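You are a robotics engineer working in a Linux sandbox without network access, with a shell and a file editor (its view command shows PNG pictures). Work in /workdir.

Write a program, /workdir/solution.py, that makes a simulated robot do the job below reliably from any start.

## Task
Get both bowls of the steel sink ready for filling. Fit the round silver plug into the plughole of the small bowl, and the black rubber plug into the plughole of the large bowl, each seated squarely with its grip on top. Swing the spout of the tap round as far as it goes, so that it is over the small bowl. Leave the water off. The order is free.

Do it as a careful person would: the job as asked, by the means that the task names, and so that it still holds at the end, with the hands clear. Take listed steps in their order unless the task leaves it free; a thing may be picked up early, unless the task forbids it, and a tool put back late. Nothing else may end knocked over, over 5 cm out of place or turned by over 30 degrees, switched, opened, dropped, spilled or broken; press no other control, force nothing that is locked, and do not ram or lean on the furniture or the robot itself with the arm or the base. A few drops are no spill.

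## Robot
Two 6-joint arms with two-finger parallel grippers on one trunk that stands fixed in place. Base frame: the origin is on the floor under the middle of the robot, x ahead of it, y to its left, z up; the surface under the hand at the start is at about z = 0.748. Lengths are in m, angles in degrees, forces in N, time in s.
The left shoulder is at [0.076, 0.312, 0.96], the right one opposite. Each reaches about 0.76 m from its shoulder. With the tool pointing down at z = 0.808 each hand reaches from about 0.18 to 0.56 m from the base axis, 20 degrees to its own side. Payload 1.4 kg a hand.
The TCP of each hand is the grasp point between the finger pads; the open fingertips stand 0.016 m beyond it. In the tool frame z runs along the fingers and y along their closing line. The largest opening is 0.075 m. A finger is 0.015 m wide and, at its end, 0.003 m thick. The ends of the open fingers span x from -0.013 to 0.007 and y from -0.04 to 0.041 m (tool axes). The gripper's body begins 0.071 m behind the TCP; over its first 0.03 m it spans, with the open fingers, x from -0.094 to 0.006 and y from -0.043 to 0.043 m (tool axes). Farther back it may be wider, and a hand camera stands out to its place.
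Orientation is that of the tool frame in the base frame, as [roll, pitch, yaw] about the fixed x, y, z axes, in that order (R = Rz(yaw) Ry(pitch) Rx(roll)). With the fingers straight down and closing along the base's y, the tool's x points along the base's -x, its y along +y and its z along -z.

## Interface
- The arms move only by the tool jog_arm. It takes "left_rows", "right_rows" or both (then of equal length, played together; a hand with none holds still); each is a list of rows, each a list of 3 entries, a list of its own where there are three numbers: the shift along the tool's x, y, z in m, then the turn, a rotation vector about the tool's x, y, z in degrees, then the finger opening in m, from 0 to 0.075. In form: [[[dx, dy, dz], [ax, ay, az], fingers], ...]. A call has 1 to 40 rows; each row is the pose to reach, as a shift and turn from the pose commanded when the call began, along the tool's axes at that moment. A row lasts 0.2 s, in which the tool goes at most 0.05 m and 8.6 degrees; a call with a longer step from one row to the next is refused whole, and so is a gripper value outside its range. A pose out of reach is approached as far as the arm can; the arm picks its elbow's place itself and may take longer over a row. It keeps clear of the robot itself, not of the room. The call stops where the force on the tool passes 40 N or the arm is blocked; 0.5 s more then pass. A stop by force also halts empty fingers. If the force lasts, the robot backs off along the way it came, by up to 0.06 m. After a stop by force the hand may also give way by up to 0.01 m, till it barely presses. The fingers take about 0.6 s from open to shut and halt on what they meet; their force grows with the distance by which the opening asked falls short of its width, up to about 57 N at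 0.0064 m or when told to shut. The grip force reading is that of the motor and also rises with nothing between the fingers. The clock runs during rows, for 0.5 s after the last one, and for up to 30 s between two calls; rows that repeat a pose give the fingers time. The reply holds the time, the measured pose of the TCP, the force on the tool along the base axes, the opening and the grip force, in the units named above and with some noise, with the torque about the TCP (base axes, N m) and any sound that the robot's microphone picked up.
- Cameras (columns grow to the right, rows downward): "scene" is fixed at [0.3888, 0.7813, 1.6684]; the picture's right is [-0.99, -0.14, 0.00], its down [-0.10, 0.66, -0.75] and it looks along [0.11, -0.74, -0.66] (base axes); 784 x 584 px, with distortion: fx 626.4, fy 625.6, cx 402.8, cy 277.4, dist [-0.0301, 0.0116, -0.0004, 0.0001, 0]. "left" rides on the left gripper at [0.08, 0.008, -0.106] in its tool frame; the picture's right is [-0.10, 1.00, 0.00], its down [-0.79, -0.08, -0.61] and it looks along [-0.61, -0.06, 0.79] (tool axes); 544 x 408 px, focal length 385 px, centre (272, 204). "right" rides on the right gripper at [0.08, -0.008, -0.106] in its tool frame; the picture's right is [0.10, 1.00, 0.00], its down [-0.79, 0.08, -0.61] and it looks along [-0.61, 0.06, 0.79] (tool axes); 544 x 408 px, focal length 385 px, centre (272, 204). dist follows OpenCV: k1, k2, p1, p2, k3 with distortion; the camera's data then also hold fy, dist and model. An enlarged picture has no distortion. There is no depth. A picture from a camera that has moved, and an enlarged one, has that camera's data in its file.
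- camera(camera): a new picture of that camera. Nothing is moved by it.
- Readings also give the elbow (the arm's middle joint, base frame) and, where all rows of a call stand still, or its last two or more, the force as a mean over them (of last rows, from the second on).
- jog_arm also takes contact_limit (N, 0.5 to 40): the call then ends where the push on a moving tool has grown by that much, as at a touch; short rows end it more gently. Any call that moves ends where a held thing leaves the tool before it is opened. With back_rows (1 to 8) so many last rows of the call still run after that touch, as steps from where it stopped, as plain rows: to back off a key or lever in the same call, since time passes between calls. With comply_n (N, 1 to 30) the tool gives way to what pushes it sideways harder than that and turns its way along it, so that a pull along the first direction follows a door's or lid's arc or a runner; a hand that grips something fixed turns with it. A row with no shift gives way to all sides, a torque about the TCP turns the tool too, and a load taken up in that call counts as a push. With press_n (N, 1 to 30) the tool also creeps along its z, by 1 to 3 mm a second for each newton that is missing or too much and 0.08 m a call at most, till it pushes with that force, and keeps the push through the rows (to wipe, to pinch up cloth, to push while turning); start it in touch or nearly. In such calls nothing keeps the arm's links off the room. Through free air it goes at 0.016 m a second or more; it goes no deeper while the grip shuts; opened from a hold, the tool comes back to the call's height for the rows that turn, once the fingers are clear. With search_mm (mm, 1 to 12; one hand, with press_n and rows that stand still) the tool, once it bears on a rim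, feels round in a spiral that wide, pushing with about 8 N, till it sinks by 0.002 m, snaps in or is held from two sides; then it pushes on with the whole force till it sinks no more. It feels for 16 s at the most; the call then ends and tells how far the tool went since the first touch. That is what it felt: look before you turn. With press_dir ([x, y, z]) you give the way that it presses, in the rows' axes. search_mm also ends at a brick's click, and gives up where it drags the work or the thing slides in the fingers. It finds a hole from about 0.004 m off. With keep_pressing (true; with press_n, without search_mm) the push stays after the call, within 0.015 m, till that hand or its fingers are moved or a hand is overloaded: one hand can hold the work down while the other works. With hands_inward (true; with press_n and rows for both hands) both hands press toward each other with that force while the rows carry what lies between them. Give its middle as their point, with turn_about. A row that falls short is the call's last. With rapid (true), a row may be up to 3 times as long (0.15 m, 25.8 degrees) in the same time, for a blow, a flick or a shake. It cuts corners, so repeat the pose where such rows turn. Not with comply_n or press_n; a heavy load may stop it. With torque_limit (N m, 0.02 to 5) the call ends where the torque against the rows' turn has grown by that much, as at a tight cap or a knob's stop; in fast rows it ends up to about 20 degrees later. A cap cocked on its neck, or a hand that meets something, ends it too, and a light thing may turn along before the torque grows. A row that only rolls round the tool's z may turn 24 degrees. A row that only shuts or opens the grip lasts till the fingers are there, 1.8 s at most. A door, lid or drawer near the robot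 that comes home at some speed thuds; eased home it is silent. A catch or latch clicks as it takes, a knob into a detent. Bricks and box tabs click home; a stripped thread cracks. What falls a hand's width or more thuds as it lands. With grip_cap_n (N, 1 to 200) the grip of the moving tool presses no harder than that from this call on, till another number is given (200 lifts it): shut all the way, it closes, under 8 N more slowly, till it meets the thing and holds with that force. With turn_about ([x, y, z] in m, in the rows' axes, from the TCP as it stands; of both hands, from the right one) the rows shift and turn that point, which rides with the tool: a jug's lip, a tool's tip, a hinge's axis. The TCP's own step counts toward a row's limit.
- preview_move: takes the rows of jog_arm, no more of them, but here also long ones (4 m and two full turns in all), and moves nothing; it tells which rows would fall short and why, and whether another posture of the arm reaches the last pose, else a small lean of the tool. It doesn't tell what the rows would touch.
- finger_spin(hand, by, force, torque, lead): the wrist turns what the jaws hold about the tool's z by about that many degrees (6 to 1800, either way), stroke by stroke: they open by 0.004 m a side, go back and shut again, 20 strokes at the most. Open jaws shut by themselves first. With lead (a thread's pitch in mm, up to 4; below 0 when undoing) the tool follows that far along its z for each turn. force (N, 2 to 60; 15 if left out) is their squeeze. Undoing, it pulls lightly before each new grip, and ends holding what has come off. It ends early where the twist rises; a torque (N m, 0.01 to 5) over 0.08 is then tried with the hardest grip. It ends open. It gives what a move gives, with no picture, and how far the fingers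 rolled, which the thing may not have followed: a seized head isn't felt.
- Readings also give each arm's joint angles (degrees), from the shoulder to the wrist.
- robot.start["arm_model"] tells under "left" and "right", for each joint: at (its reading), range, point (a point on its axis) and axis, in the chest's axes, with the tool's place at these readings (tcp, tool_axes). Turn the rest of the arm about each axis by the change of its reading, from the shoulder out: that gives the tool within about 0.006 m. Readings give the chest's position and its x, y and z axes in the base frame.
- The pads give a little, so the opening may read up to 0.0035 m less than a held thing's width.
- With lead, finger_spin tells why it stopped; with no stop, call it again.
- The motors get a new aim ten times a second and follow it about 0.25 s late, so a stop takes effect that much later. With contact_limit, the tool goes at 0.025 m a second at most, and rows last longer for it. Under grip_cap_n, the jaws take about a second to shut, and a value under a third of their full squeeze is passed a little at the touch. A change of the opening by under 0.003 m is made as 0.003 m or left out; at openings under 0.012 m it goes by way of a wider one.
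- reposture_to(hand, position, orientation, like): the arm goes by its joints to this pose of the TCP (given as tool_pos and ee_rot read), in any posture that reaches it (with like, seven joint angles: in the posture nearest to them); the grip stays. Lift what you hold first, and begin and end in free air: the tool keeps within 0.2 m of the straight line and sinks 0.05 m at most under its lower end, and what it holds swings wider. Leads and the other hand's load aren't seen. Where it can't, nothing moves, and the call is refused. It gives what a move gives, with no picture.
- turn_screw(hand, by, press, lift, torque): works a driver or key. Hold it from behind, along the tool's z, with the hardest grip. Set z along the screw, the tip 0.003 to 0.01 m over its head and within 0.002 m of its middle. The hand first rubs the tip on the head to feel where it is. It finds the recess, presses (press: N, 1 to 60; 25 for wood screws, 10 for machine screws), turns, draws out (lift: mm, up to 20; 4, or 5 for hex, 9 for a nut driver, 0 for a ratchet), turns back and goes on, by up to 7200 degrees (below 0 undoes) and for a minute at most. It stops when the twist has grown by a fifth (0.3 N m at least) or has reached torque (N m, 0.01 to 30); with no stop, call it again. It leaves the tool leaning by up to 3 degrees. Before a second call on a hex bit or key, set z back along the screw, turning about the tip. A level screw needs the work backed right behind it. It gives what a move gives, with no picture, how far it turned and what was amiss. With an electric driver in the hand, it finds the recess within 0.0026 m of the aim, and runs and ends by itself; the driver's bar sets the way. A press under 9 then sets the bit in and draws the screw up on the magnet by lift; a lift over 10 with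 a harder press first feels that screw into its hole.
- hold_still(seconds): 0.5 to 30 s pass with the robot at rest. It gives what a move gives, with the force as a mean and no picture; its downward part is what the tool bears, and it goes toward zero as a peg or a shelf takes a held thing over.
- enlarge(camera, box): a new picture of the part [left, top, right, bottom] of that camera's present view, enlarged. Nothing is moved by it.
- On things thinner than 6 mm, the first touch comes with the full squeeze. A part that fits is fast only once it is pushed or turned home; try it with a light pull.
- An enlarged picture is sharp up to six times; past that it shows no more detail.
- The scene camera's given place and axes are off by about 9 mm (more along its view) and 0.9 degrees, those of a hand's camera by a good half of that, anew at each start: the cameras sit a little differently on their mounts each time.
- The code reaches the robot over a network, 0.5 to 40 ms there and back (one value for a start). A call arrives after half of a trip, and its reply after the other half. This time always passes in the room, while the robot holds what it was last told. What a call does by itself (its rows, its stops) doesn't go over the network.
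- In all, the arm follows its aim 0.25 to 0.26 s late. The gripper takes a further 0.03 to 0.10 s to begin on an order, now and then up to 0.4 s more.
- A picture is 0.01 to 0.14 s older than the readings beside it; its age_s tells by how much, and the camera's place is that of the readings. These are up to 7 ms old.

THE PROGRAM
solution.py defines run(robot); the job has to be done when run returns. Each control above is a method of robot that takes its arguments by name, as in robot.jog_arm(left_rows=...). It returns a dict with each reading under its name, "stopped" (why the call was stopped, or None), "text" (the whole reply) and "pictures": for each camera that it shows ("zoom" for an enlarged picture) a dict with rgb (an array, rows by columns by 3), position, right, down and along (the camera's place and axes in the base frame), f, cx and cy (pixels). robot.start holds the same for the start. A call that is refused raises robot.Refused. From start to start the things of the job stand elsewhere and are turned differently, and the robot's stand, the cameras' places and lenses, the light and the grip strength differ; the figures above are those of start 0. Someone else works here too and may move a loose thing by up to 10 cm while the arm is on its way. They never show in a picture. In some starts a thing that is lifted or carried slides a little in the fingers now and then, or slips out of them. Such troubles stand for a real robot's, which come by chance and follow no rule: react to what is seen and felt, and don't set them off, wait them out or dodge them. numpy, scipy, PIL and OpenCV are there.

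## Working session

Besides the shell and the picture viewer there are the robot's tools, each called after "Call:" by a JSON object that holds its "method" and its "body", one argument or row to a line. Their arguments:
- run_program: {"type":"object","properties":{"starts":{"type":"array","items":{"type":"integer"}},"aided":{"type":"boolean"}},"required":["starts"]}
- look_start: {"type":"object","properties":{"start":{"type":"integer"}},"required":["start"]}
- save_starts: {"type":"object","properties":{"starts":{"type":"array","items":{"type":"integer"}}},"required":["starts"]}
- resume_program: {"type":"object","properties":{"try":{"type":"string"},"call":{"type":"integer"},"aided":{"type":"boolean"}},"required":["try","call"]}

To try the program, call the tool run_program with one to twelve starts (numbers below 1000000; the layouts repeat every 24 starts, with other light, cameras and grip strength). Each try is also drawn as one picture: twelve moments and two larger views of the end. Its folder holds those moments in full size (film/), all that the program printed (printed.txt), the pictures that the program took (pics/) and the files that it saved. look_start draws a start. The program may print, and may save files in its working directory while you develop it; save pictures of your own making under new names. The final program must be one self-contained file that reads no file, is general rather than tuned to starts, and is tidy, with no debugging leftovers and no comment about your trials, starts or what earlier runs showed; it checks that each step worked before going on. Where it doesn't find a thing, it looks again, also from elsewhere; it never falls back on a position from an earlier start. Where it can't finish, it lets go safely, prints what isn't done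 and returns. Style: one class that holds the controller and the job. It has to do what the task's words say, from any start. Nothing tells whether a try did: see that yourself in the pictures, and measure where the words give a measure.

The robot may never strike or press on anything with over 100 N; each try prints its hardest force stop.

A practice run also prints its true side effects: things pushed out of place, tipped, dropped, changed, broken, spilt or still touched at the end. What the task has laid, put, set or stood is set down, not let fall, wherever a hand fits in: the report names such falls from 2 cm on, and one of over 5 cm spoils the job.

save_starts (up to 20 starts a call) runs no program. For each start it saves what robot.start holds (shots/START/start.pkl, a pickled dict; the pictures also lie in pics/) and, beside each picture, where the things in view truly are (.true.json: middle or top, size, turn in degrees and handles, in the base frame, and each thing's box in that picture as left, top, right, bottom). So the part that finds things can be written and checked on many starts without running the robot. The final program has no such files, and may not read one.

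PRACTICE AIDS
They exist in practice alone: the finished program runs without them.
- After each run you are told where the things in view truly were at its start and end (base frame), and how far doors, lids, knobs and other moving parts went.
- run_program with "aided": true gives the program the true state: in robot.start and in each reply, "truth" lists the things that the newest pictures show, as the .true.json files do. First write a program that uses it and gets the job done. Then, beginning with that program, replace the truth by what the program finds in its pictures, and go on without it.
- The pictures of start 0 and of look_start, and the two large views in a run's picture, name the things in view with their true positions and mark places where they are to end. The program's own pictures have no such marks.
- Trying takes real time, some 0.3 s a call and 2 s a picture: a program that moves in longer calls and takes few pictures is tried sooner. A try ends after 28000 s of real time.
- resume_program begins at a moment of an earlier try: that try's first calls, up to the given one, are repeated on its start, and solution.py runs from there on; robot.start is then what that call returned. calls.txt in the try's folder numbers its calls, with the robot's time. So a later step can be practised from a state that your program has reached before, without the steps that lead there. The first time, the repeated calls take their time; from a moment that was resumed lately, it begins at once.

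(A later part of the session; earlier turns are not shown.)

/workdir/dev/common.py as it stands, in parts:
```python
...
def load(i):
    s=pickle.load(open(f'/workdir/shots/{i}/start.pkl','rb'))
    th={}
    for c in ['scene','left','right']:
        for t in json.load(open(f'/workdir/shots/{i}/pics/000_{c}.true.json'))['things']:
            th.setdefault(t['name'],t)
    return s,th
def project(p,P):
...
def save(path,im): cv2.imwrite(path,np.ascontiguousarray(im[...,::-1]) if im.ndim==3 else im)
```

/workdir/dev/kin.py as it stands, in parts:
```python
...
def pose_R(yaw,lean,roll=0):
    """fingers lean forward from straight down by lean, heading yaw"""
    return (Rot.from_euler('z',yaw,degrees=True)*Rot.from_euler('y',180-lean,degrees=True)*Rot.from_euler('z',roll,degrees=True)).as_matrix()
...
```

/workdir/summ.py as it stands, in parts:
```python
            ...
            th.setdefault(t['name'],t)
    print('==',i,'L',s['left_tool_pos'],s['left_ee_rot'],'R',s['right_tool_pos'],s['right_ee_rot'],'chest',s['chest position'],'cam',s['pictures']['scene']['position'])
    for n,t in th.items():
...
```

```bash
cd /workdir/runs/003_start0; ls -R . | head -40; head -c 1800 printed.txt; cat calls.txt
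```

```text
.:
calls.txt
film
film.png
pics
printed.txt
solution.py

./film:
00_0s.png
01_0s.png
02_0s.png
03_0s.png
04_0s.png
05_0s.png
06_3s.png
07_3s.png
08_3s.png
09_3s.png
10_3s.png
11_3s.png

./pics:
000_left.json
000_left.png
000_right.json
000_right.png
000_scene.json
000_scene.png
001_zoom.json
001_zoom.png
002_zoom.json
002_zoom.png
003_zoom.json
003_zoom.png
004_zoom.json
004_zoom.png
005_zoom.json
005_zoom.png
009_right.json
/workdir/runs/003_start0 ['.link', 'solution.py', 'printed.txt', 'pics']
import ok
['Refused', 'start']
3.64 times; it has an f, cx and cy of its own {'position': array([0.3888, 0.7813, 1.6684]), 'right': array([-0.9895, -0.1442,  0.    ]), 'down': array([-0.0958,  0.6573, -0.7475]), 'along': array([ 0.1078, -0.7397, -0.6643]), 'f': 2278.2, 'cx': 292.6, 'cy': 684.5, 'age_s': 0.103, 'rgb': (585, 784, 3)}
1.70 times; it has an f, cx and cy of its own {'position': array([ 0.4187, -0.3105,  0.9848]), 'right': array([-0.0959,  0.9954, -0.0049]), 'down': array([0.7856, 0.0787, 0.6137]), 'along': array([ 0.6112,  0.055 , -0.7895]), 'f': 653.8, 'cx': 309.4, 'cy': 159.8, 'age_s': 0.022, 'rgb': (408, 544, 3)}
time_s: 1.4
left_tool_pos: [0.2362, 0.4628, 1.0343]
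left_ee_rot: [179.5, -0.3, -179.7]
left_ft_force: [-0.1, -0.3, -0.6]
left_wrist_torque: [0.0, -0.02, 0.03]
left_grip_width: 0.0749
left_grip_force: 0.1
left_joint angles: [-36.2, 1.4, 0.0, 90.8, 87.7, 90.6, -35.9]
left_elbow: [0.081, 0.3162, 1.2239]
right_tool_pos: [0.4965, -0.303, 0.9282]
right_ee_rot: [-179.8, 0.4, 179.9]
right_ft_force: [11.5, 0.1, 2.7]
right_wrist_torque: [0.01, 0.07, 0.0]
right_grip_width: 0.0749
right_grip_force: 0.0
right_joint angles: [-0.3, 53.4, 0.0, 38.5, 87.7, 90.2, -0.2]
right_elbow: [0.292, -0.3011, 1.1171]
right hand out of reach, approached as far as the arm can: row 2 (row 2: joint 4 at its end (1 is at the shoulder); short by 0.008 m and 0.0 degrees)
right joints allow a turn about the tool's z of: [120.0, -120.0]
chest position: [0.0001, 0.0, 0.9598]
chest axes: [[1.0, 0.0, 0.0], [0.0, 1.0, 0.0], [0.0, 0.0, 1.0]] dict_keys(['stopped', 'text', 'time_s', 'left_tool_pos', 'left_ee_rot', 'left_ft_force', 'left_wrist_torque', 'left_grip_width', 'left_grip_force', 'left_joint angles', 'left_elb1 0.2 s enlarge
2 0.2 s enlarge
3 0.3 s enlarge
4 0.3 s enlarge
5 0.4 s enlarge
6 1.4 s jog_arm
7 2.5 s hold_still
8 2.5 s preview_move
9 2.6 s camera
```

```bash
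cd /workdir/dev; cat > tile.py <<'E'
import sys
from PIL import Image, ImageDraw
out,cols,scale=sys.argv[1],int(sys.argv[2]),float(sys.argv[3]); fs=sys.argv[4:]
ims=[Image.open(f).convert('RGB') for f in fs]
ims=[i.resize((int(i.width*scale),int(i.height*scale)),Image.LANCZOS) for i in ims]
w=max(i.width for i in ims); h=max(i.height for i in ims)
W=Image.new('RGB',(w*cols,h*((len(ims)+cols-1)//cols)))
for k,i in enumerate(ims):
    p=fs[k].split('/'); ImageDraw.Draw(i).text((2,2),(p[-3]+'/' if len(p)>2 else '')+p[-1][:-4],fill=(255,255,0))
    W.paste(i,((k%cols)*w,(k//cols)*h))
W.save(out)
E
python tile.py /tmp/t.png 2 1 ../runs/003_start0/pics/00[1-4]_zoom.png
```

```text
(no output)
```

View /tmp/t.png

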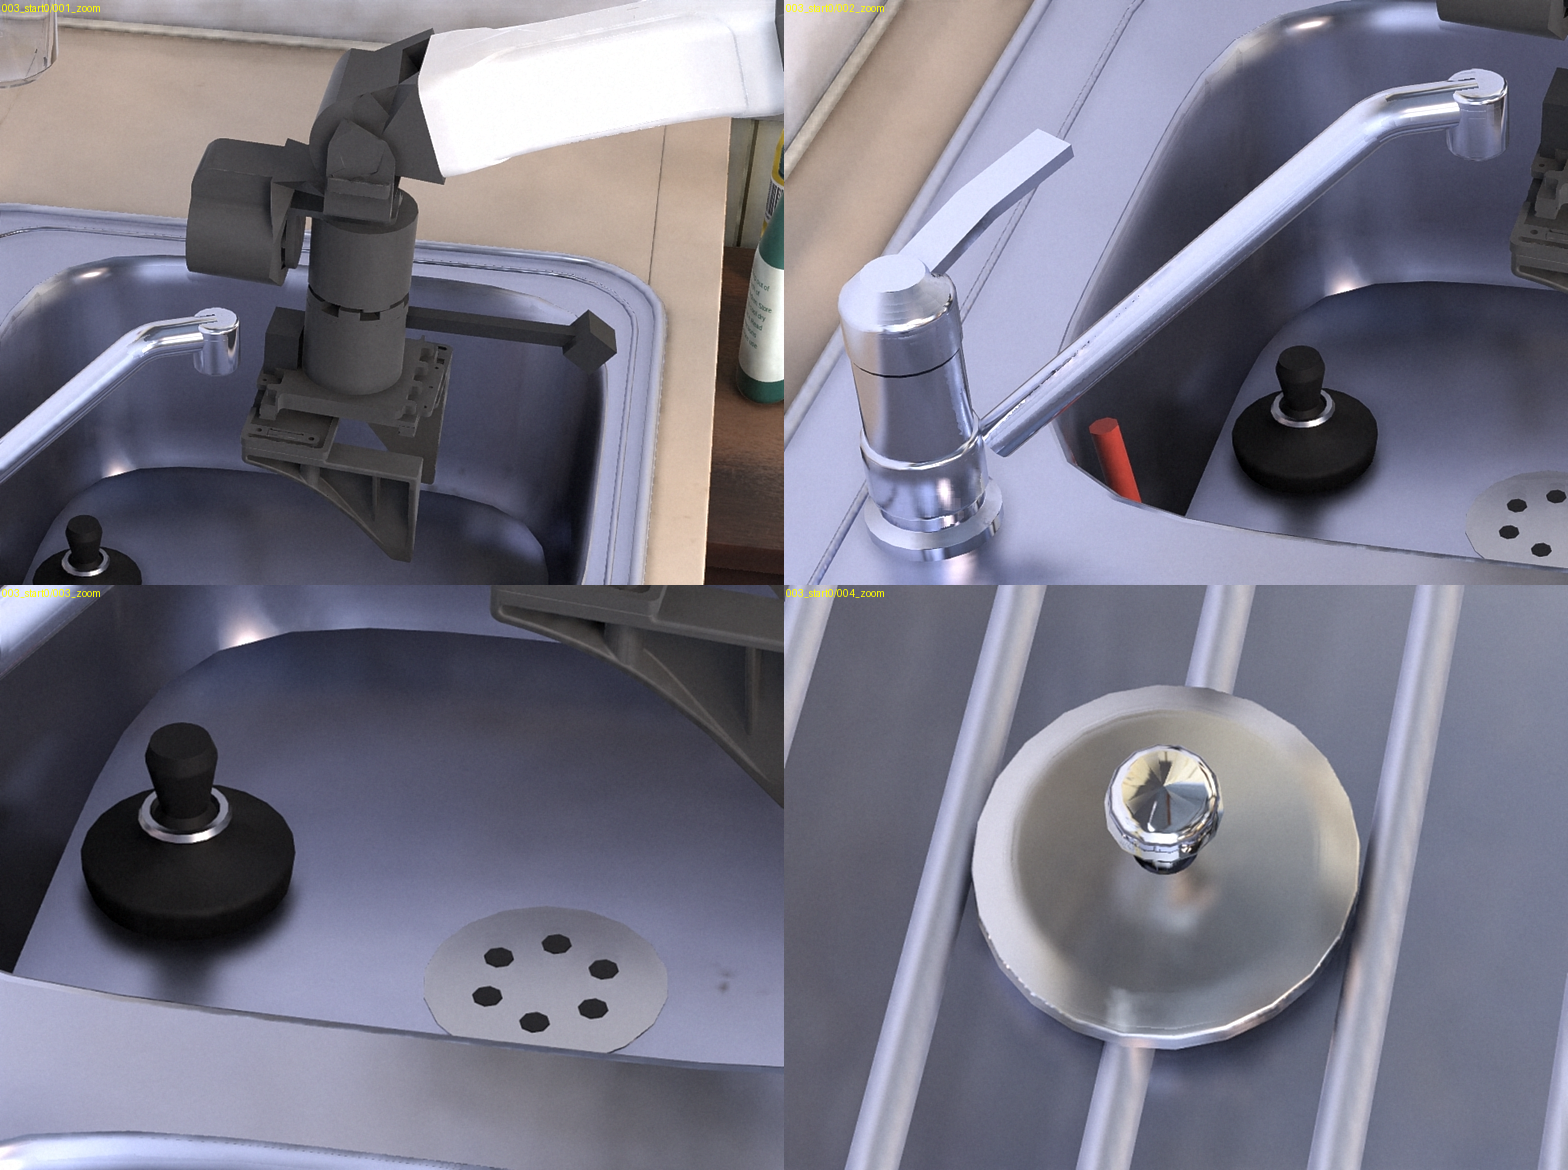

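```bash
cd /workdir/dev; cat > ctl.py <<'E'
import numpy as np, pickle, json
from scipy.spatial.transform import Rotation as Rot
from kin import *
class Ctl:
    def __init__(s,robot):
        s.r=robot; s.last=robot.start; s.log=[]
        s.cmd={h:s.meas(h) for h in ['left','right']}
        s.open={'left':0.075,'right':0.075}
        s.truth={t['name']:t for t in robot.start.get('truth',[])} if not isinstance(robot.start.get('truth'),dict) else robot.start['truth']
    def meas(s,h):
        return np.array(s.last[h+'_tool_pos']),Rot.from_euler('xyz',s.last[h+'_ee_rot'],degrees=True).as_matrix()
    def rep(s,h,tag=''):
        p,R=s.meas(h); pc,Rc=s.cmd[h]
        print(tag,h,'t',s.last['time_s'],'p',p.round(4),'p-cmd',((p-pc)*1000).round(1),'rot',Rot.from_matrix(R@Rc.T).as_rotvec(degrees=True).round(1),'F',s.last[h+'_ft_force'],'w',s.last[h+'_grip_width'],s.last[h+'_grip_force'],s.last['stopped'],[v for k,v in s.last.items() if 'reach' in k])
    def goto(s,h,p,R,speed=0.03,turn=5,hold=1,**kw):
        p0,R0=s.cmd[h]; p=np.array(p,float)
        d=R0.T@(p-p0); w=Rot.from_matrix(R0.T@R).as_rotvec(degrees=True)
        n=int(max(1,np.ceil(np.linalg.norm(d)/speed),np.ceil(np.linalg.norm(w)/turn)))
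        rows=[[list(d*k/n),list(w*k/n),s.open[h]] for k in list(range(1,n+1))+[n]*hold]
        s.last=s.r.jog_arm(**{h+'_rows':rows},**kw); s.cmd[h]=(p,R); s.rep(h)
        return s.last
    def grip(s,h,w,**kw):
        s.open[h]=w
        s.last=s.r.jog_arm(**{h+'_rows':[[[0,0,0],[0,0,0],w]]*3},**kw); s.rep(h,'grip')
    def shot(s,c,tag='',box=None):
        r=s.r.camera(camera=c) if box is None else s.r.enlarge(camera=c,box=box)
        p=r['pictures'][c if box is None else 'zoom']
        s.log.append(dict(tag=tag,cam=c,pic=p,read={k:v for k,v in s.last.items() if k not in('pictures','text')},truth=r.get('truth')))
        return p
    def dump(s): pickle.dump(s.log,open('log.pkl','wb'))
def heading(h,p):
    return np.degrees(np.arctan2(p[1]-(0.3 if h=='left' else -0.3),p[0]-0.06))
E
cd /workdir; cat > solution.py <<'E'
import sys, os, pickle
sys.path.insert(0,'/workdir/dev')
import numpy as np
from ctl import *
def run(robot):
    c=Ctl(robot); T=c.truth
    print(type(robot.start['truth']))
    H=np.array(T['large bowl plughole']['top']); S=H+[-.03,.405,0]
    P=np.array(T['plug']['centre']); B=np.array(T['large bowl plug']['centre'])
    def at(h,t,lean,back,up=0,tag='',yaw=None):
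        R=pose_R(heading(h,t) if yaw is None else yaw,lean)
        c.goto(h,t-R[:,2]*back+[0,0,up],R); c.shot(h,tag)
    for h in ['left','right']:
        p,R=c.meas(h)
        c.goto(h,[p[0]+0.02,p[1],max(p[2],1.03)],pose_R(0,25)); c.shot(h,'up')
    at('left',P+[0,0,.01],25,0.15,tag='P')
    at('left',P+[0,0,.01],25,0.08,tag='P')
    at('left',P+[0,0,.01],25,0.04,tag='P')
    c.shot('scene','P')
    at('left',P+[0,0,.01],25,0.1,tag='P')
    at('left',S+[0,0,.03],25,0.12,0.12,tag='S')
    at('left',S+[0,0,.03],25,0.04,0.09,tag='S')
    at('left',S+[0,0,.03],25,0.02,0.04,tag='S')
    c.shot('scene','S')
    at('left',S+[0,0,.03],25,0.04,0.2,tag='S')
    at('right',H+[0,0,.04],25,0.12,0.1,tag='H')
    at('right',H+[0,0,.04],25,0.06,0.04,tag='H')
    at('right',H+[0,0,.04],25,0.03,0.01,tag='H')
    at('right',H+[0,0,.04],15,0.04,0.0,tag='H')
    at('right',B+[0,0,.02],45,0.12,0.0,tag='B')
    at('right',B+[0,0,.02],45,0.07,0.0,tag='B')
    at('right',B+[0,0,.02],45,0.04,0.0,tag='B')
    c.shot('scene','B')
    c.dump()
E
```

```text
(no output)
```

Call:
{"method": "run_program", "body": {
  "starts": [0],
  "aided": true
}}

```text
start 0: the program ran to its end; ended at 28 s after 37 calls; force stops 0; side effects: mixer spout was not taken as far as it goes; picture: runs/004_start0/film.png
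truly, at the start (base frame, m): plug middle [0.491, 0.348, 0.919], turned -136.0 degrees; small bowl plughole top [0.555, 0.1, 0.748], turned -90.0 degrees; large bowl plug middle [0.712, -0.34, 0.776], turned -140.0 degrees; large bowl plughole top [0.585, -0.305, 0.748], turned -90.0 degrees; tap spout middle [0.664, -0.143, 1.017], turned to 50.0 degrees (shut 0.0, open 115.0); pot scraper middle [0.683, -0.184, 0.815], turned -90.0 degrees; mixer tap lever middle [0.787, -0.094, 1.009], turned to -0.0 degrees (shut 0.0, open 28.0); dish liquid bottle middle [0.28, -0.655, 0.852], turned -100.0 degrees
truly, at the end (base frame, m): plug middle [0.491, 0.348, 0.919], turned -136.0 degrees; small bowl plughole top [0.555, 0.1, 0.748], turned -90.0 degrees; large bowl plug middle [0.712, -0.34, 0.776], turned -140.0 degrees; tap spout middle [0.664, -0.143, 1.017], turned to 50.0 degrees (shut 0.0, open 115.0); pot scraper middle [0.683, -0.184, 0.815], turned -90.0 degrees; mixer tap lever middle [0.787, -0.094, 1.009], turned to -0.0 degrees (shut 0.0, open 28.0)
truly, parts that move: tap spout turns from 0 (shut) to 115 (open) degrees: 50 at the start, 50 to 50 on the way, 50 at the end; mixer tap lever turns from 0 (shut) to 28 (open) degrees: -0 at the start, -0 to -0 on the way, -0 at the end
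<class 'list'>
 left t 2.0 p [0.2567 0.4623 1.0348] p-cmd [ 0.5 -0.4  0.5] rot [-0.1  0.2 -0. ] F [0.7, -0.8, 0.1] w 0.0749 0.0 None []
 right t 4.0 p [ 0.5185 -0.3027  1.0248] p-cmd [ 0.6  0.1 -5.2] rot [-0.1  0.8 -0.2] F [11.3, -0.3, 4.8] w 0.0749 0.0 None []
 left t 6.4 p [0.4279 0.3417 1.066 ] p-cmd [-0.1  0.7  1.1] rot [-0.3 -0.2 -0.4] F [-4.5, 0.5, -4.4] w 0.0749 0.2 None []
 left t 7.8 p [0.4576 0.3437 1.0077] p-cmd [ 0.2 -0.6  6.2] rot [-0.  -0.5  0. ] F [-2.1, -0.2, 1.4] w 0.0749 0.0 None []
 left t 9.0 p [0.4753 0.3456 0.9724] p-cmd [ 1.1 -0.5  7.1] rot [-0.  -0.6  0. ] F [0.5, 0.3, 1.6] w 0.0749 0.1 None []
 left t 10.4 p [0.4486 0.3427 1.0158] p-cmd [-0.4 -0.6 -3.8] rot [-0.1  0.5  0. ] F [0.4, 0.6, -2.4] w 0.0749 0.0 None []
 left t 12.8 p [0.5081 0.1218 1.0121] p-cmd [0.1 2.8 5.3] rot [-0.  -0.5  0.3] F [-6.4, 3.4, -3.4] w 0.0749 0.1 None []
 left t 14.4 p [0.5402 0.1089 0.9136] p-cmd [0.9 2.6 9.3] rot [-0.1 -0.8  0.4] F [1.5, -0.3, 1.9] w 0.0749 0.1 None []
 left t 15.8 p [0.5504 0.1045 0.8437] p-cmd [3.2 1.3 7.6] rot [-0.2 -0.9  0.3] F [-0.7, 0.2, 2.5] w 0.0749 0.1 None []
 left t 17.7 p [0.5382 0.1087 1.0016] p-cmd [ -1.1   2.4 -12.7] rot [0.3 0.2 0.3] F [0.5, 1.2, 1.2] w 0.0749 0.0 None ["row 6 (row 6: the arm can't take that pose from this posture; short by 0.013 m and 0.0 degrees)"]
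 right t 18.9 p [ 0.5335 -0.3031  1.0048] p-cmd [-0.8  1.4  8. ] rot [-0.1 -0.8  0.3] F [0.3, -0.5, 1.9] w 0.0749 0.1 None []
 right t 20.5 p [ 0.5599 -0.3041  0.8896] p-cmd [0.3 0.7 7.2] rot [-0.1 -0.5  0.3] F [0.5, 0.0, 1.7] w 0.0749 0.1 None []
 right t 21.7 p [ 0.5732 -0.3037  0.8314] p-cmd [0.9 1.2 6.2] rot [-0.1 -0.5  0.3] F [0.6, -0.3, 1.7] w 0.0749 0.1 None []
 right t 23.0 p [ 0.5755 -0.3039  0.8317] p-cmd [0.9 1.  5.1] rot [-0.1 -0.7  0. ] F [3.6, -0.1, -0.3] w 0.0749 0.0 None []
 right t 25.1 p [ 0.6265 -0.3342  0.8733] p-cmd [-0.8  0.6 -7.6] rot [-0.   1.1  0. ] F [3.3, 0.6, -1.2] w 0.0749 0.0 None []
 right t 26.6 p [ 0.6624 -0.3363  0.8489] p-cmd [-0.2  0.7  3.4] rot [-0.1  0.  -0. ] F [3.3, 0.3, -0.1] w 0.0749 0.0 None []
 right t 27.6 p [ 0.6853 -0.3382  0.8291] p-cmd [1.5 0.1 4.8] rot [-0.1 -0.5  0. ] F [-7.4, 0.7, 0.9] w 0.0749 0.1 None []
```

```bash
cd /workdir/dev; ls ../runs/004_start0/pics/*.png | wc -l; python tile.py /tmp/t.png 4 0.9 $(ls ../runs/004_start0/pics/*_left.png ../runs/004_start0/pics/*_right.png | grep -v 000_ | head -17 | grep -v 002_)
```

```text
23
```

View /tmp/t.png

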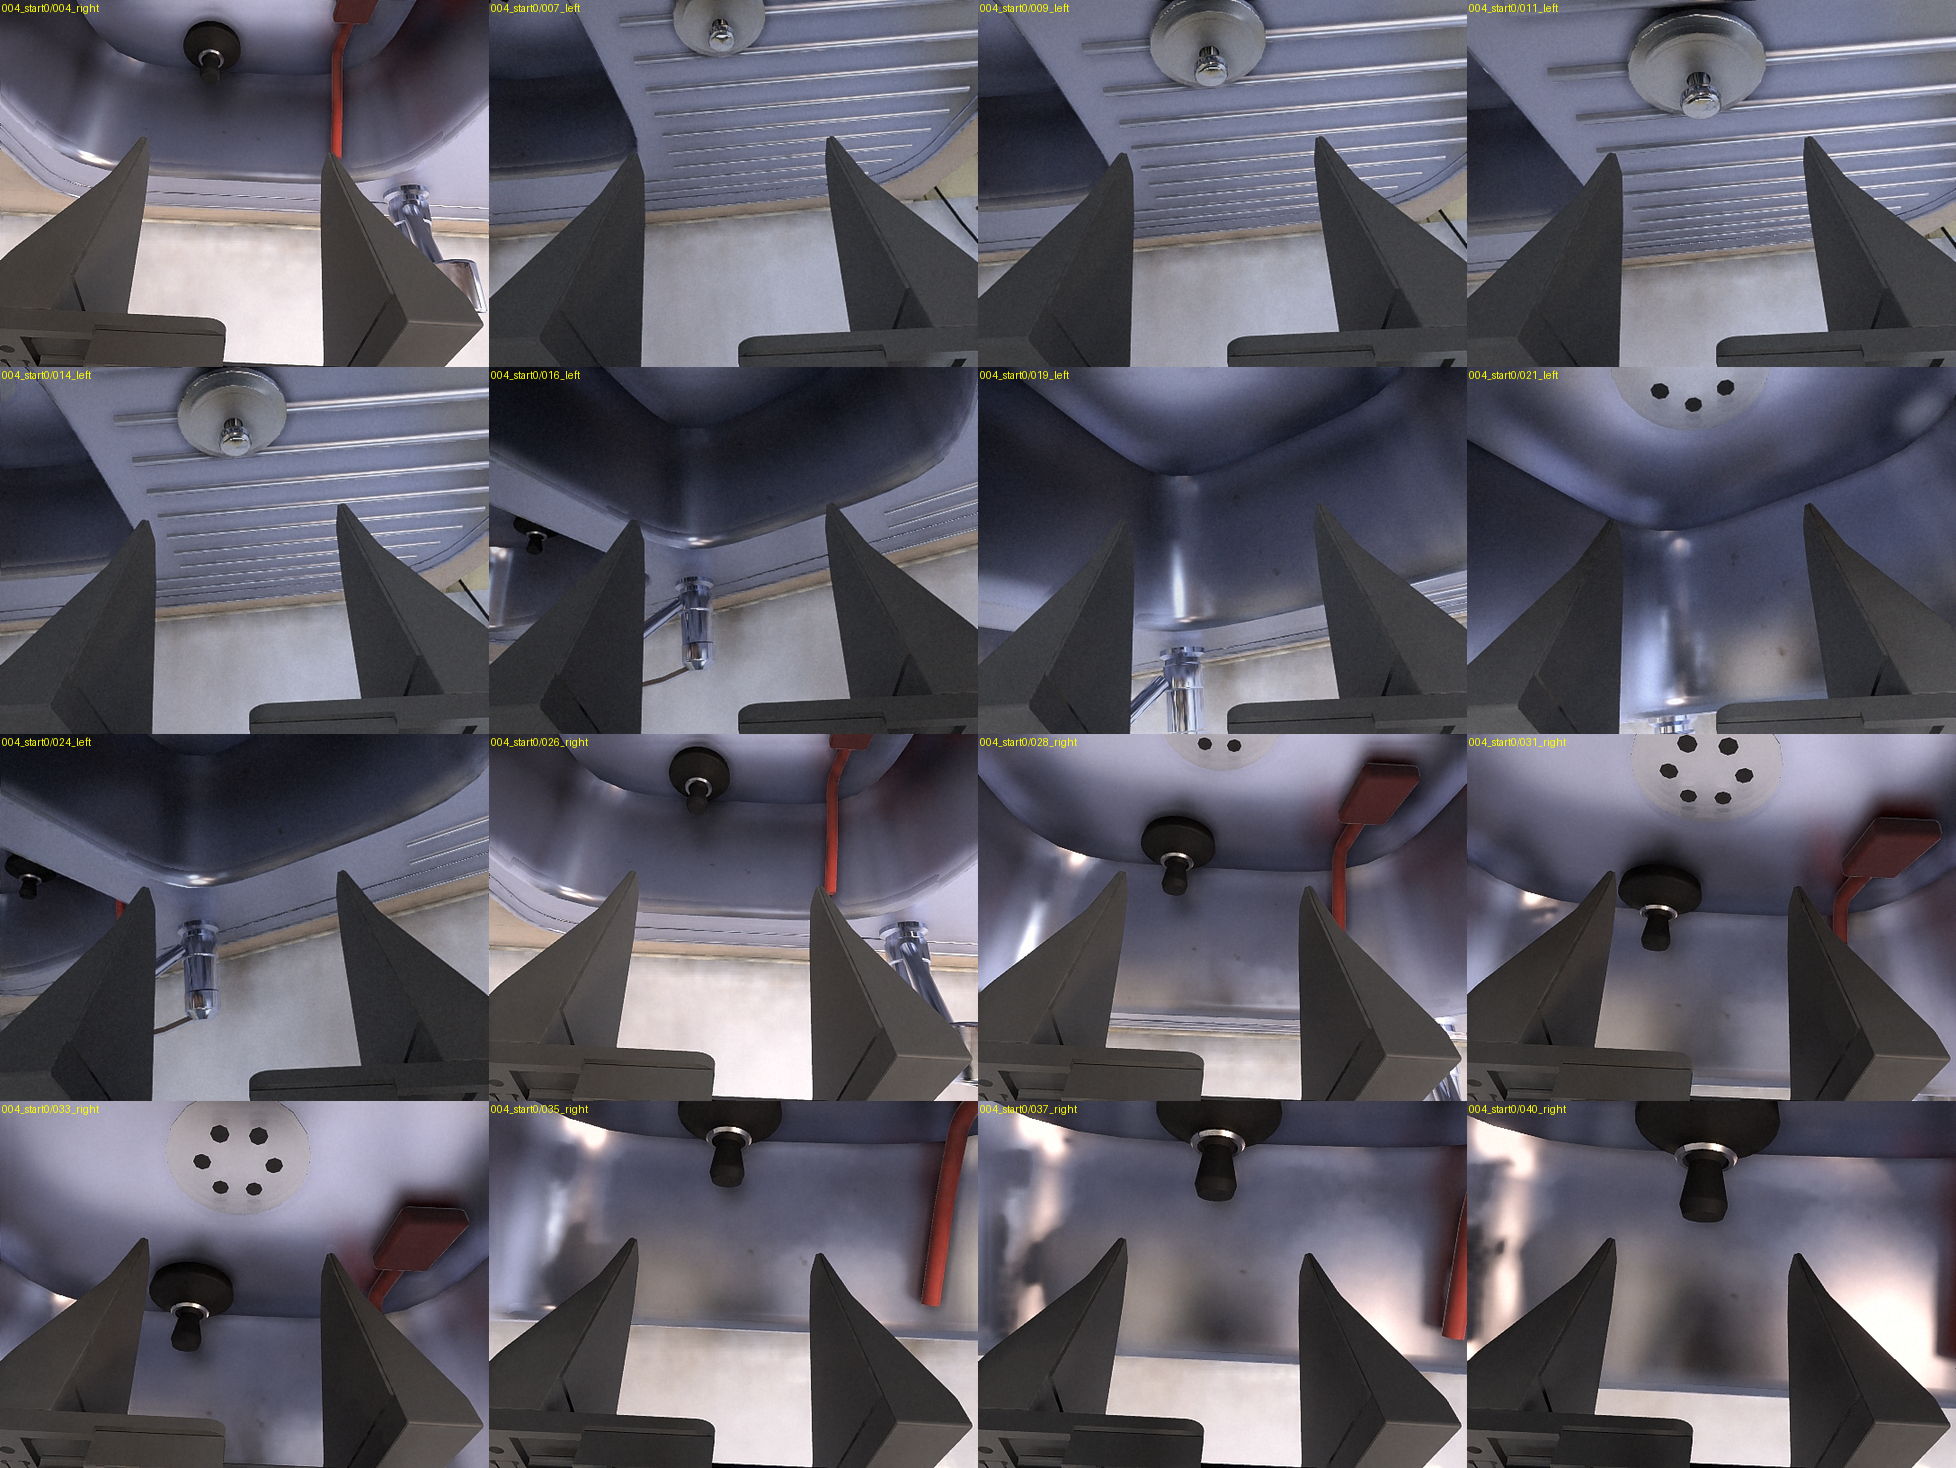

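```bash
cd /workdir/dev; cat > ov.py <<'E'
from common import *
import sys
L=pickle.load(open(sys.argv[1]+'/log.pkl','rb'))
s,th=load(0)
H=np.array(th['large bowl plughole']['top']); S=H+[-.03,.405,0]
P=np.array(th['plug']['centre']); B=np.array(th['large bowl plug']['centre'])
a=np.linspace(0,2*np.pi,40); C=np.stack([np.cos(a),np.sin(a),0*a],1)
ims=[]
L=[dict(cam='right',pic=s['pictures']['right'])]+L
for k in [0,4,5,10,13,15,16,19]:
    e=L[k]; p=e['pic']; im=p['rgb'].copy()
    for c,r in [(H,.04),(H,.02),(S,.04),(S,.02),(P-[0,0,.008],.034),(P+[0,0,.014],.01),(B-[0,0,.018],.0355),(B+[0,0,.028],.01),(H+[.207,.22,.155],.03)]:
        if (c-p['position'])@p['along']>0.05: cv2.polylines(im,[project(p,c+C*r).astype(np.int32)],False,(0,255,0))
    ims.append(im)
save('/tmp/t.png',np.vstack([np.hstack(ims[:4]),np.hstack(ims[4:])]))
E
python ov.py ../runs/004_start0
```

```text
(no output)
```

View /tmp/t.png

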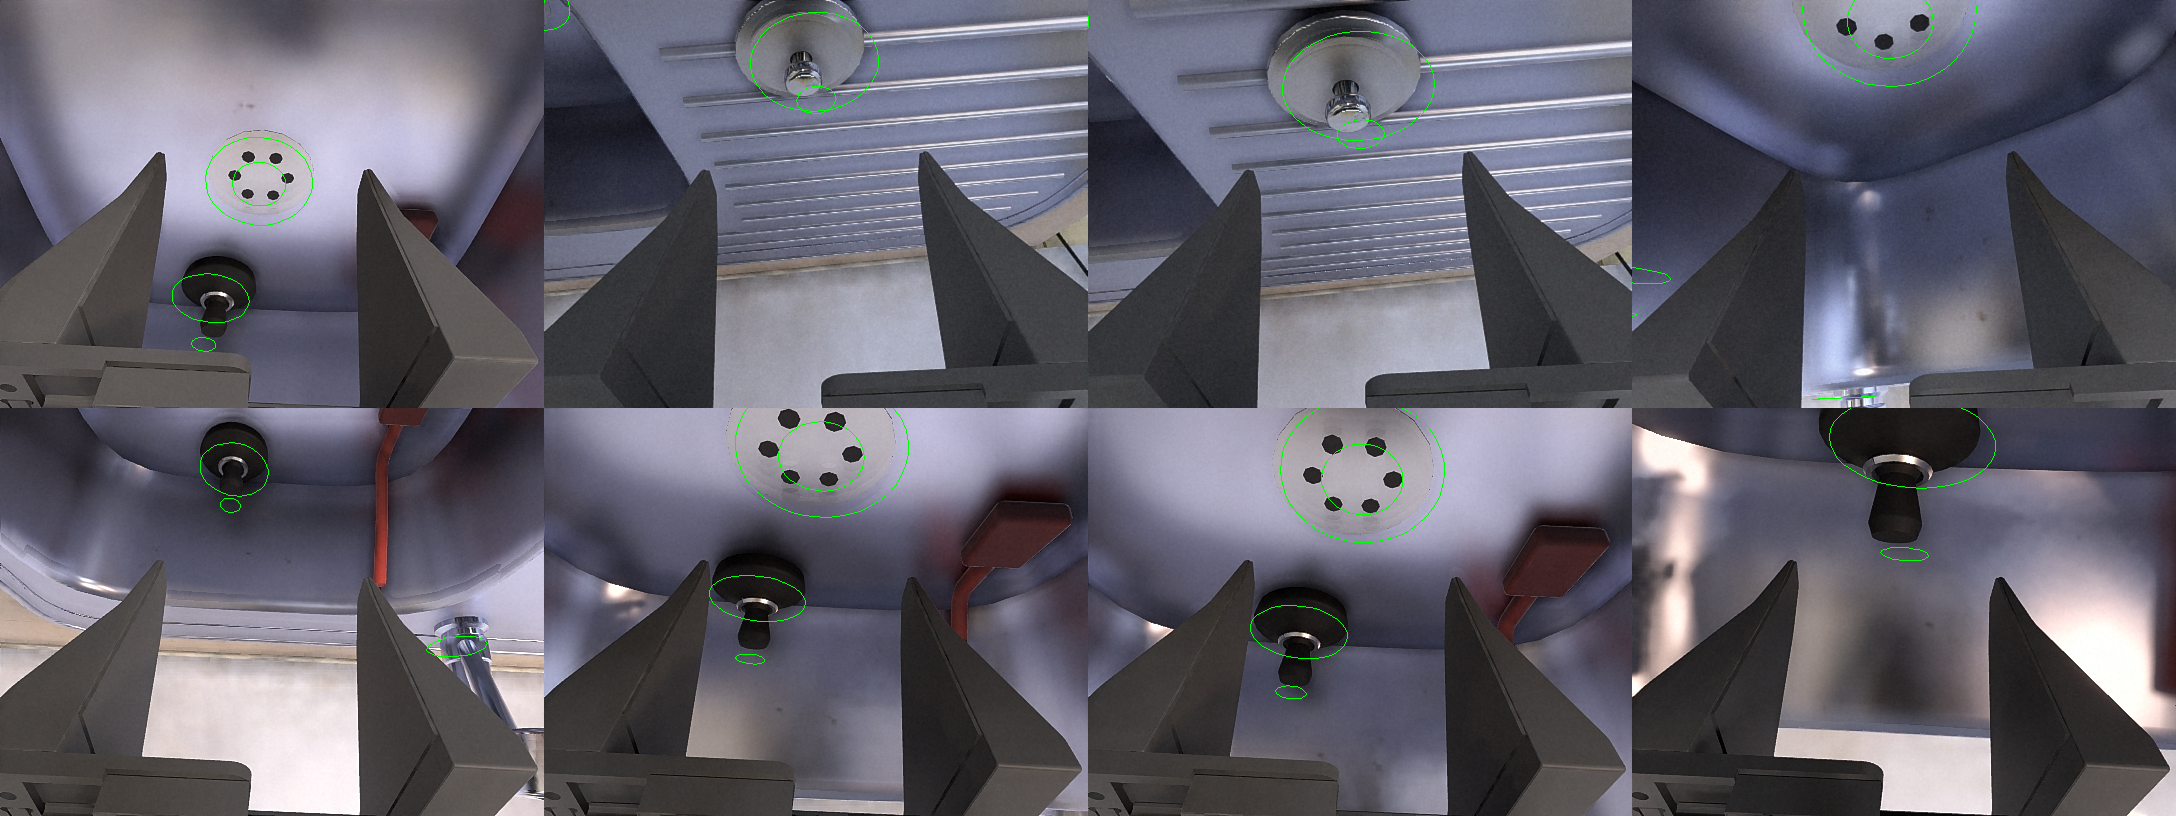

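```bash
cd /workdir; cat > solution.py <<'E'
import sys, os, pickle
sys.path.insert(0,'/workdir/dev')
import numpy as np
from ctl import *
def run(robot):
    c=Ctl(robot); T=c.truth
    H=np.array(T['large bowl plughole']['top']); S=H+[-.03,.405,0]
    P=np.array(T['plug']['centre']); B=np.array(T['large bowl plug']['centre'])
    def at(h,t,lean,back,up=0,tag='',yaw=None,fwd=0):
        R=pose_R(heading(h,t) if yaw is None else yaw,lean)
        c.goto(h,t-R[:,2]*back+[fwd,0,up],R); c.shot(h,tag)
    c.shot('scene','tap',[220,150,420,300])
    for h in ['left','right']:
        p,R=c.meas(h)
        c.goto(h,[p[0]+0.02,p[1],max(p[2],1.03)],pose_R(0,25)); c.shot(h,'up')
    at('left',P+[0,0,.01],25,0.1,tag='P')
    at('left',P+[0,0,.01],35,0.0,0.02,fwd=-0.05,tag='P')
    c.shot('left','Pz',[150,20,400,208])
    at('left',P+[0,0,.01],15,0.03,tag='P')
    c.shot('left','Pz',[150,20,400,208])
    at('left',P+[0,0,.01],25,0.1,tag='P')
    for w in [0.05,0.02,0.0]:
        c.grip('left',w); c.shot('left','fingers')
    c.grip('left',0.075)
    at('right',H+[0,0,.04],25,0.06,0.04,tag='H')
    for d in [[0,0,0],[0,.03,0],[0,0,0],[0,-.03,0],[0,0,0],[-.02,0,0],[0,0,0],[.02,0,0],[0,0,0],[0,0,-.02],[0,0,0]]:
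        at('right',H+[0,0,.04]+d,15,0.03,0.0,tag='H',fwd=-0.02)
    at('right',B+[0,0,.02],35,0.0,0.0,fwd=-0.07,tag='B')
    c.shot('right','Bz',[150,20,400,208])
    at('right',B+[0,0,.02],45,0.0,0.0,fwd=-0.04,tag='B')
    c.shot('right','Bz',[130,0,420,218])
    c.dump()
E
```

```text
(no output)
```

Call:
{"method": "run_program", "body": {
  "starts": [0],
  "aided": true
}}

```text
start 0: the program ran to its end; ended at 33 s after 52 calls; force stops 0; side effects: mixer spout was not taken as far as it goes; picture: runs/005_start0/film.png
truly, at the start (base frame, m): plug middle [0.491, 0.348, 0.919], turned -136.0 degrees; small bowl plughole top [0.555, 0.1, 0.748], turned -90.0 degrees; large bowl plug middle [0.712, -0.34, 0.776], turned -140.0 degrees; large bowl plughole top [0.585, -0.305, 0.748], turned -90.0 degrees; tap spout middle [0.664, -0.143, 1.017], turned to 50.0 degrees (shut 0.0, open 115.0); pot scraper middle [0.683, -0.184, 0.815], turned -90.0 degrees; mixer tap lever middle [0.787, -0.094, 1.009], turned to -0.0 degrees (shut 0.0, open 28.0); dish liquid bottle middle [0.28, -0.655, 0.852], turned -100.0 degrees
truly, at the end (base frame, m): plug middle [0.491, 0.348, 0.919], turned -136.0 degrees; large bowl plug middle [0.68, -0.288, 0.776], turned -141.0 degrees; large bowl plughole top [0.585, -0.305, 0.748], turned -90.0 degrees; tap spout middle [0.664, -0.143, 1.017], turned to 50.0 degrees (shut 0.0, open 115.0); pot scraper middle [0.683, -0.184, 0.815], turned -90.0 degrees; mixer tap lever middle [0.787, -0.094, 1.009], turned to -0.0 degrees (shut 0.0, open 28.0)
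truly, parts that move: tap spout turns from 0 (shut) to 115 (open) degrees: 50 at the start, 50 to 50 on the way, 50 at the end; mixer tap lever turns from 0 (shut) to 28 (open) degrees: -0 at the start, -0 to -0 on the way, -0 at the end
 left t 9.4 p [0.4825 0.348  0.9621] p-cmd [-0.8  0.9  4.1] rot [ 0.  -0.2  0.1] F [-6.3, -0.7, -3.0] w 0.0749 0.1 None []
 left t 10.9 p [0.4498 0.3433 1.0208] p-cmd [ 0.8 -0.   1.2] rot [-0.1 -0.1  0.1] F [3.0, 0.8, 0.6] w 0.0749 0.0 None []
grip left t 12.3 p [0.4494 0.3432 1.02  ] p-cmd [ 0.4 -0.1  0.4] rot [-0.1  0.1  0.1] F [2.8, 1.1, 1.3] w 0.0502 0.0 None []
grip left t 13.7 p [0.4493 0.3431 1.0199] p-cmd [ 0.3 -0.2  0.3] rot [-0.1  0.1  0.1] F [2.6, 0.6, 0.5] w 0.0201 0.1 None []
grip left t 15.1 p [0.4493 0.3431 1.0199] p-cmd [ 0.3 -0.2  0.3] rot [-0.1  0.1  0.1] F [2.4, 0.8, 0.5] w 0.0 43.7 None []
grip left t 16.7 p [0.4492 0.343  1.0199] p-cmd [ 0.2 -0.3  0.3] rot [-0.1  0.1  0.1] F [1.9, 0.4, 1.3] w 0.0745 0.1 None []
 right t 18.6 p [ 0.561  -0.3048  0.8888] p-cmd [ 1.4 -0.   6.4] rot [-0.2 -0.7  0.3] F [-1.4, 0.7, 1.4] w 0.0749 0.0 None []
 right t 20.0 p [ 0.5569 -0.305   0.8206] p-cmd [-0.3 -0.1  3.6] rot [-0.1 -0.6  0. ] F [-6.9, -0.1, 0.5] w 0.0749 0.1 None []
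 right t 21.0 p [ 0.5571 -0.2757  0.8206] p-cmd [-0.1 -0.3  3.6] rot [ 0.  -0.5 -0. ] F [-12.7, -0.5, 0.3] w 0.0749 0.0 None []
 right t 22.0 p [ 0.5579 -0.3047  0.8208] p-cmd [0.7 0.2 3.8] rot [-0.1 -0.6  0. ] F [-1.1, 0.7, -0.1] w 0.0749 0.0 None []
 right t 23.0 p [ 0.5592 -0.333   0.8208] p-cmd [1.9 1.5 3.8] rot [-0.1 -0.6 -0.1] F [-4.7, 0.3, -0.7] w 0.0749 0.1 None []
 right t 24.0 p [ 0.5594 -0.3047  0.82  ] p-cmd [2.2 0.2 3. ] rot [-0.  -0.6 -0.2] F [4.7, -0.1, 0.7] w 0.0749 0.1 None []
 right t 25.0 p [ 0.5357 -0.3042  0.8082] p-cmd [-1.5  0.7 -8.8] rot [ 0.1  1.1 -0.1] F [8.8, -0.5, -1.3] w 0.0749 0.0 None []
 right t 26.0 p [ 0.5601 -0.3047  0.8252] p-cmd [2.9 0.2 8.2] rot [ 0.1 -1.3 -0.1] F [-5.1, -0.1, 0.3] w 0.0749 0.0 None []
 right t 27.0 p [ 0.5763 -0.3049  0.8206] p-cmd [-0.9  0.   3.6] rot [ 0.1 -0.5 -0.1] F [-6.7, -1.1, 0.1] w 0.0749 0.1 None []
 right t 28.0 p [ 0.5552 -0.305   0.8082] p-cmd [-2.  -0.1 -8.8] rot [ 0.1  1.  -0.2] F [7.3, -0.3, -0.6] w 0.0749 0.0 None []
 right t 29.0 p [ 0.5596 -0.3054  0.8008] p-cmd [ 2.4 -0.5  3.8] rot [ 0.1 -0.7 -0.2] F [2.2, 0.2, 1.3] w 0.0749 0.0 None []
 right t 30.0 p [ 0.5503 -0.3053  0.8031] p-cmd [ -6.9  -0.4 -13.9] rot [ 0.1  1.6 -0.2] F [-0.4, -0.2, -3.0] w 0.0749 0.0 None []
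 right t 31.8 p [ 0.643  -0.3373  0.801 ] p-cmd [1.  2.7 5. ] rot [-0.  -0.3  0.2] F [-0.9, 0.4, 0.5] w 0.0749 0.1 None []
 right t 33.2 p [ 0.6749 -0.34    0.8054] p-cmd [2.9 0.  9.4] rot [-0.2 -0.7  0.1] F [0.6, 0.0, 1.6] w 0.0749 0.1 None []
```

```bash
cd /workdir/dev; ls ../runs/005_start0/pics/*.png | xargs -n1 basename | tr '\n' ' '; python - <<'E'
from common import *
L=pickle.load(open('../runs/005_start0/log.pkl','rb'))
for k,e in enumerate(L):
    b=[t['centre'] for t in e['truth'] if t['name']=='large bowl plug']
    print(k,e['tag'],e['read']['time_s'],b,end=' | ')
ims=[L[k]['pic']['rgb'] for k in [5,7,11,-4,-3,-1]]
ims=[cv2.resize(i,(544,408)) for i in ims]
save('/tmp/t.png',np.vstack([np.hstack(ims[:3]),np.hstack(ims[3:])]))
E
```

```text
000_left.png 000_right.png 000_scene.png 001_zoom.png 003_left.png 005_right.png 008_left.png 010_left.png 011_zoom.png 013_left.png 014_zoom.png 016_left.png 019_left.png 021_left.png 023_left.png 027_right.png 029_right.png 031_right.png 033_right.png 035_right.png 038_right.png 040_right.png 042_right.png 044_right.png 046_right.png 048_right.png 051_right.png 053_right.png 054_zoom.png 056_right.png 057_zoom.png 0 tap 0.0 [[0.712, -0.34, 0.776]] | 1 up 2.0 [[0.712, -0.34, 0.776]] | 2 up 4.0 [[0.712, -0.34, 0.776]] | 3 P 6.4 [[0.712, -0.34, 0.776]] | 4 P 7.8 [[0.712, -0.34, 0.776]] | 5 Pz 7.8 [[0.712, -0.34, 0.776]] | 6 P 9.4 [[0.712, -0.34, 0.776]] | 7 Pz 9.4 [[0.712, -0.34, 0.776]] | 8 P 10.9 [[0.712, -0.34, 0.776]] | 9 fingers 12.3 [[0.712, -0.34, 0.776]] | 10 fingers 13.7 [[0.712, -0.34, 0.776]] | 11 fingers 15.1 [[0.712, -0.34, 0.776]] | 12 H 18.6 [[0.712, -0.34, 0.776]] | 13 H 20.0 [[0.712, -0.34, 0.776]] | 14 H 21.0 [[0.712, -0.34, 0.776]] | 15 H 22.0 [[0.712, -0.34, 0.776]] | 16 H 23.0 [[0.712, -0.34, 0.776]]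 | 17 H 24.0 [[0.712, -0.34, 0.776]] | 18 H 25.0 [[0.712, -0.34, 0.776]] | 19 H 26.0 [[0.712, -0.34, 0.776]] | 20 H 27.0 [[0.712, -0.34, 0.776]] | 21 H 28.0 [[0.712, -0.34, 0.776]] | 22 H 29.0 [[0.712, -0.34, 0.776]] | 23 H 30.0 [[0.712, -0.34, 0.776]] | 24 B 31.8 [[0.668, -0.289, 0.776]] | 25 Bz 31.8 [[0.668, -0.289, 0.776]] | 26 B 33.2 [[0.68, -0.288, 0.776]] | 27 Bz 33.2 [[0.68, -0.288, 0.776]] | 
```

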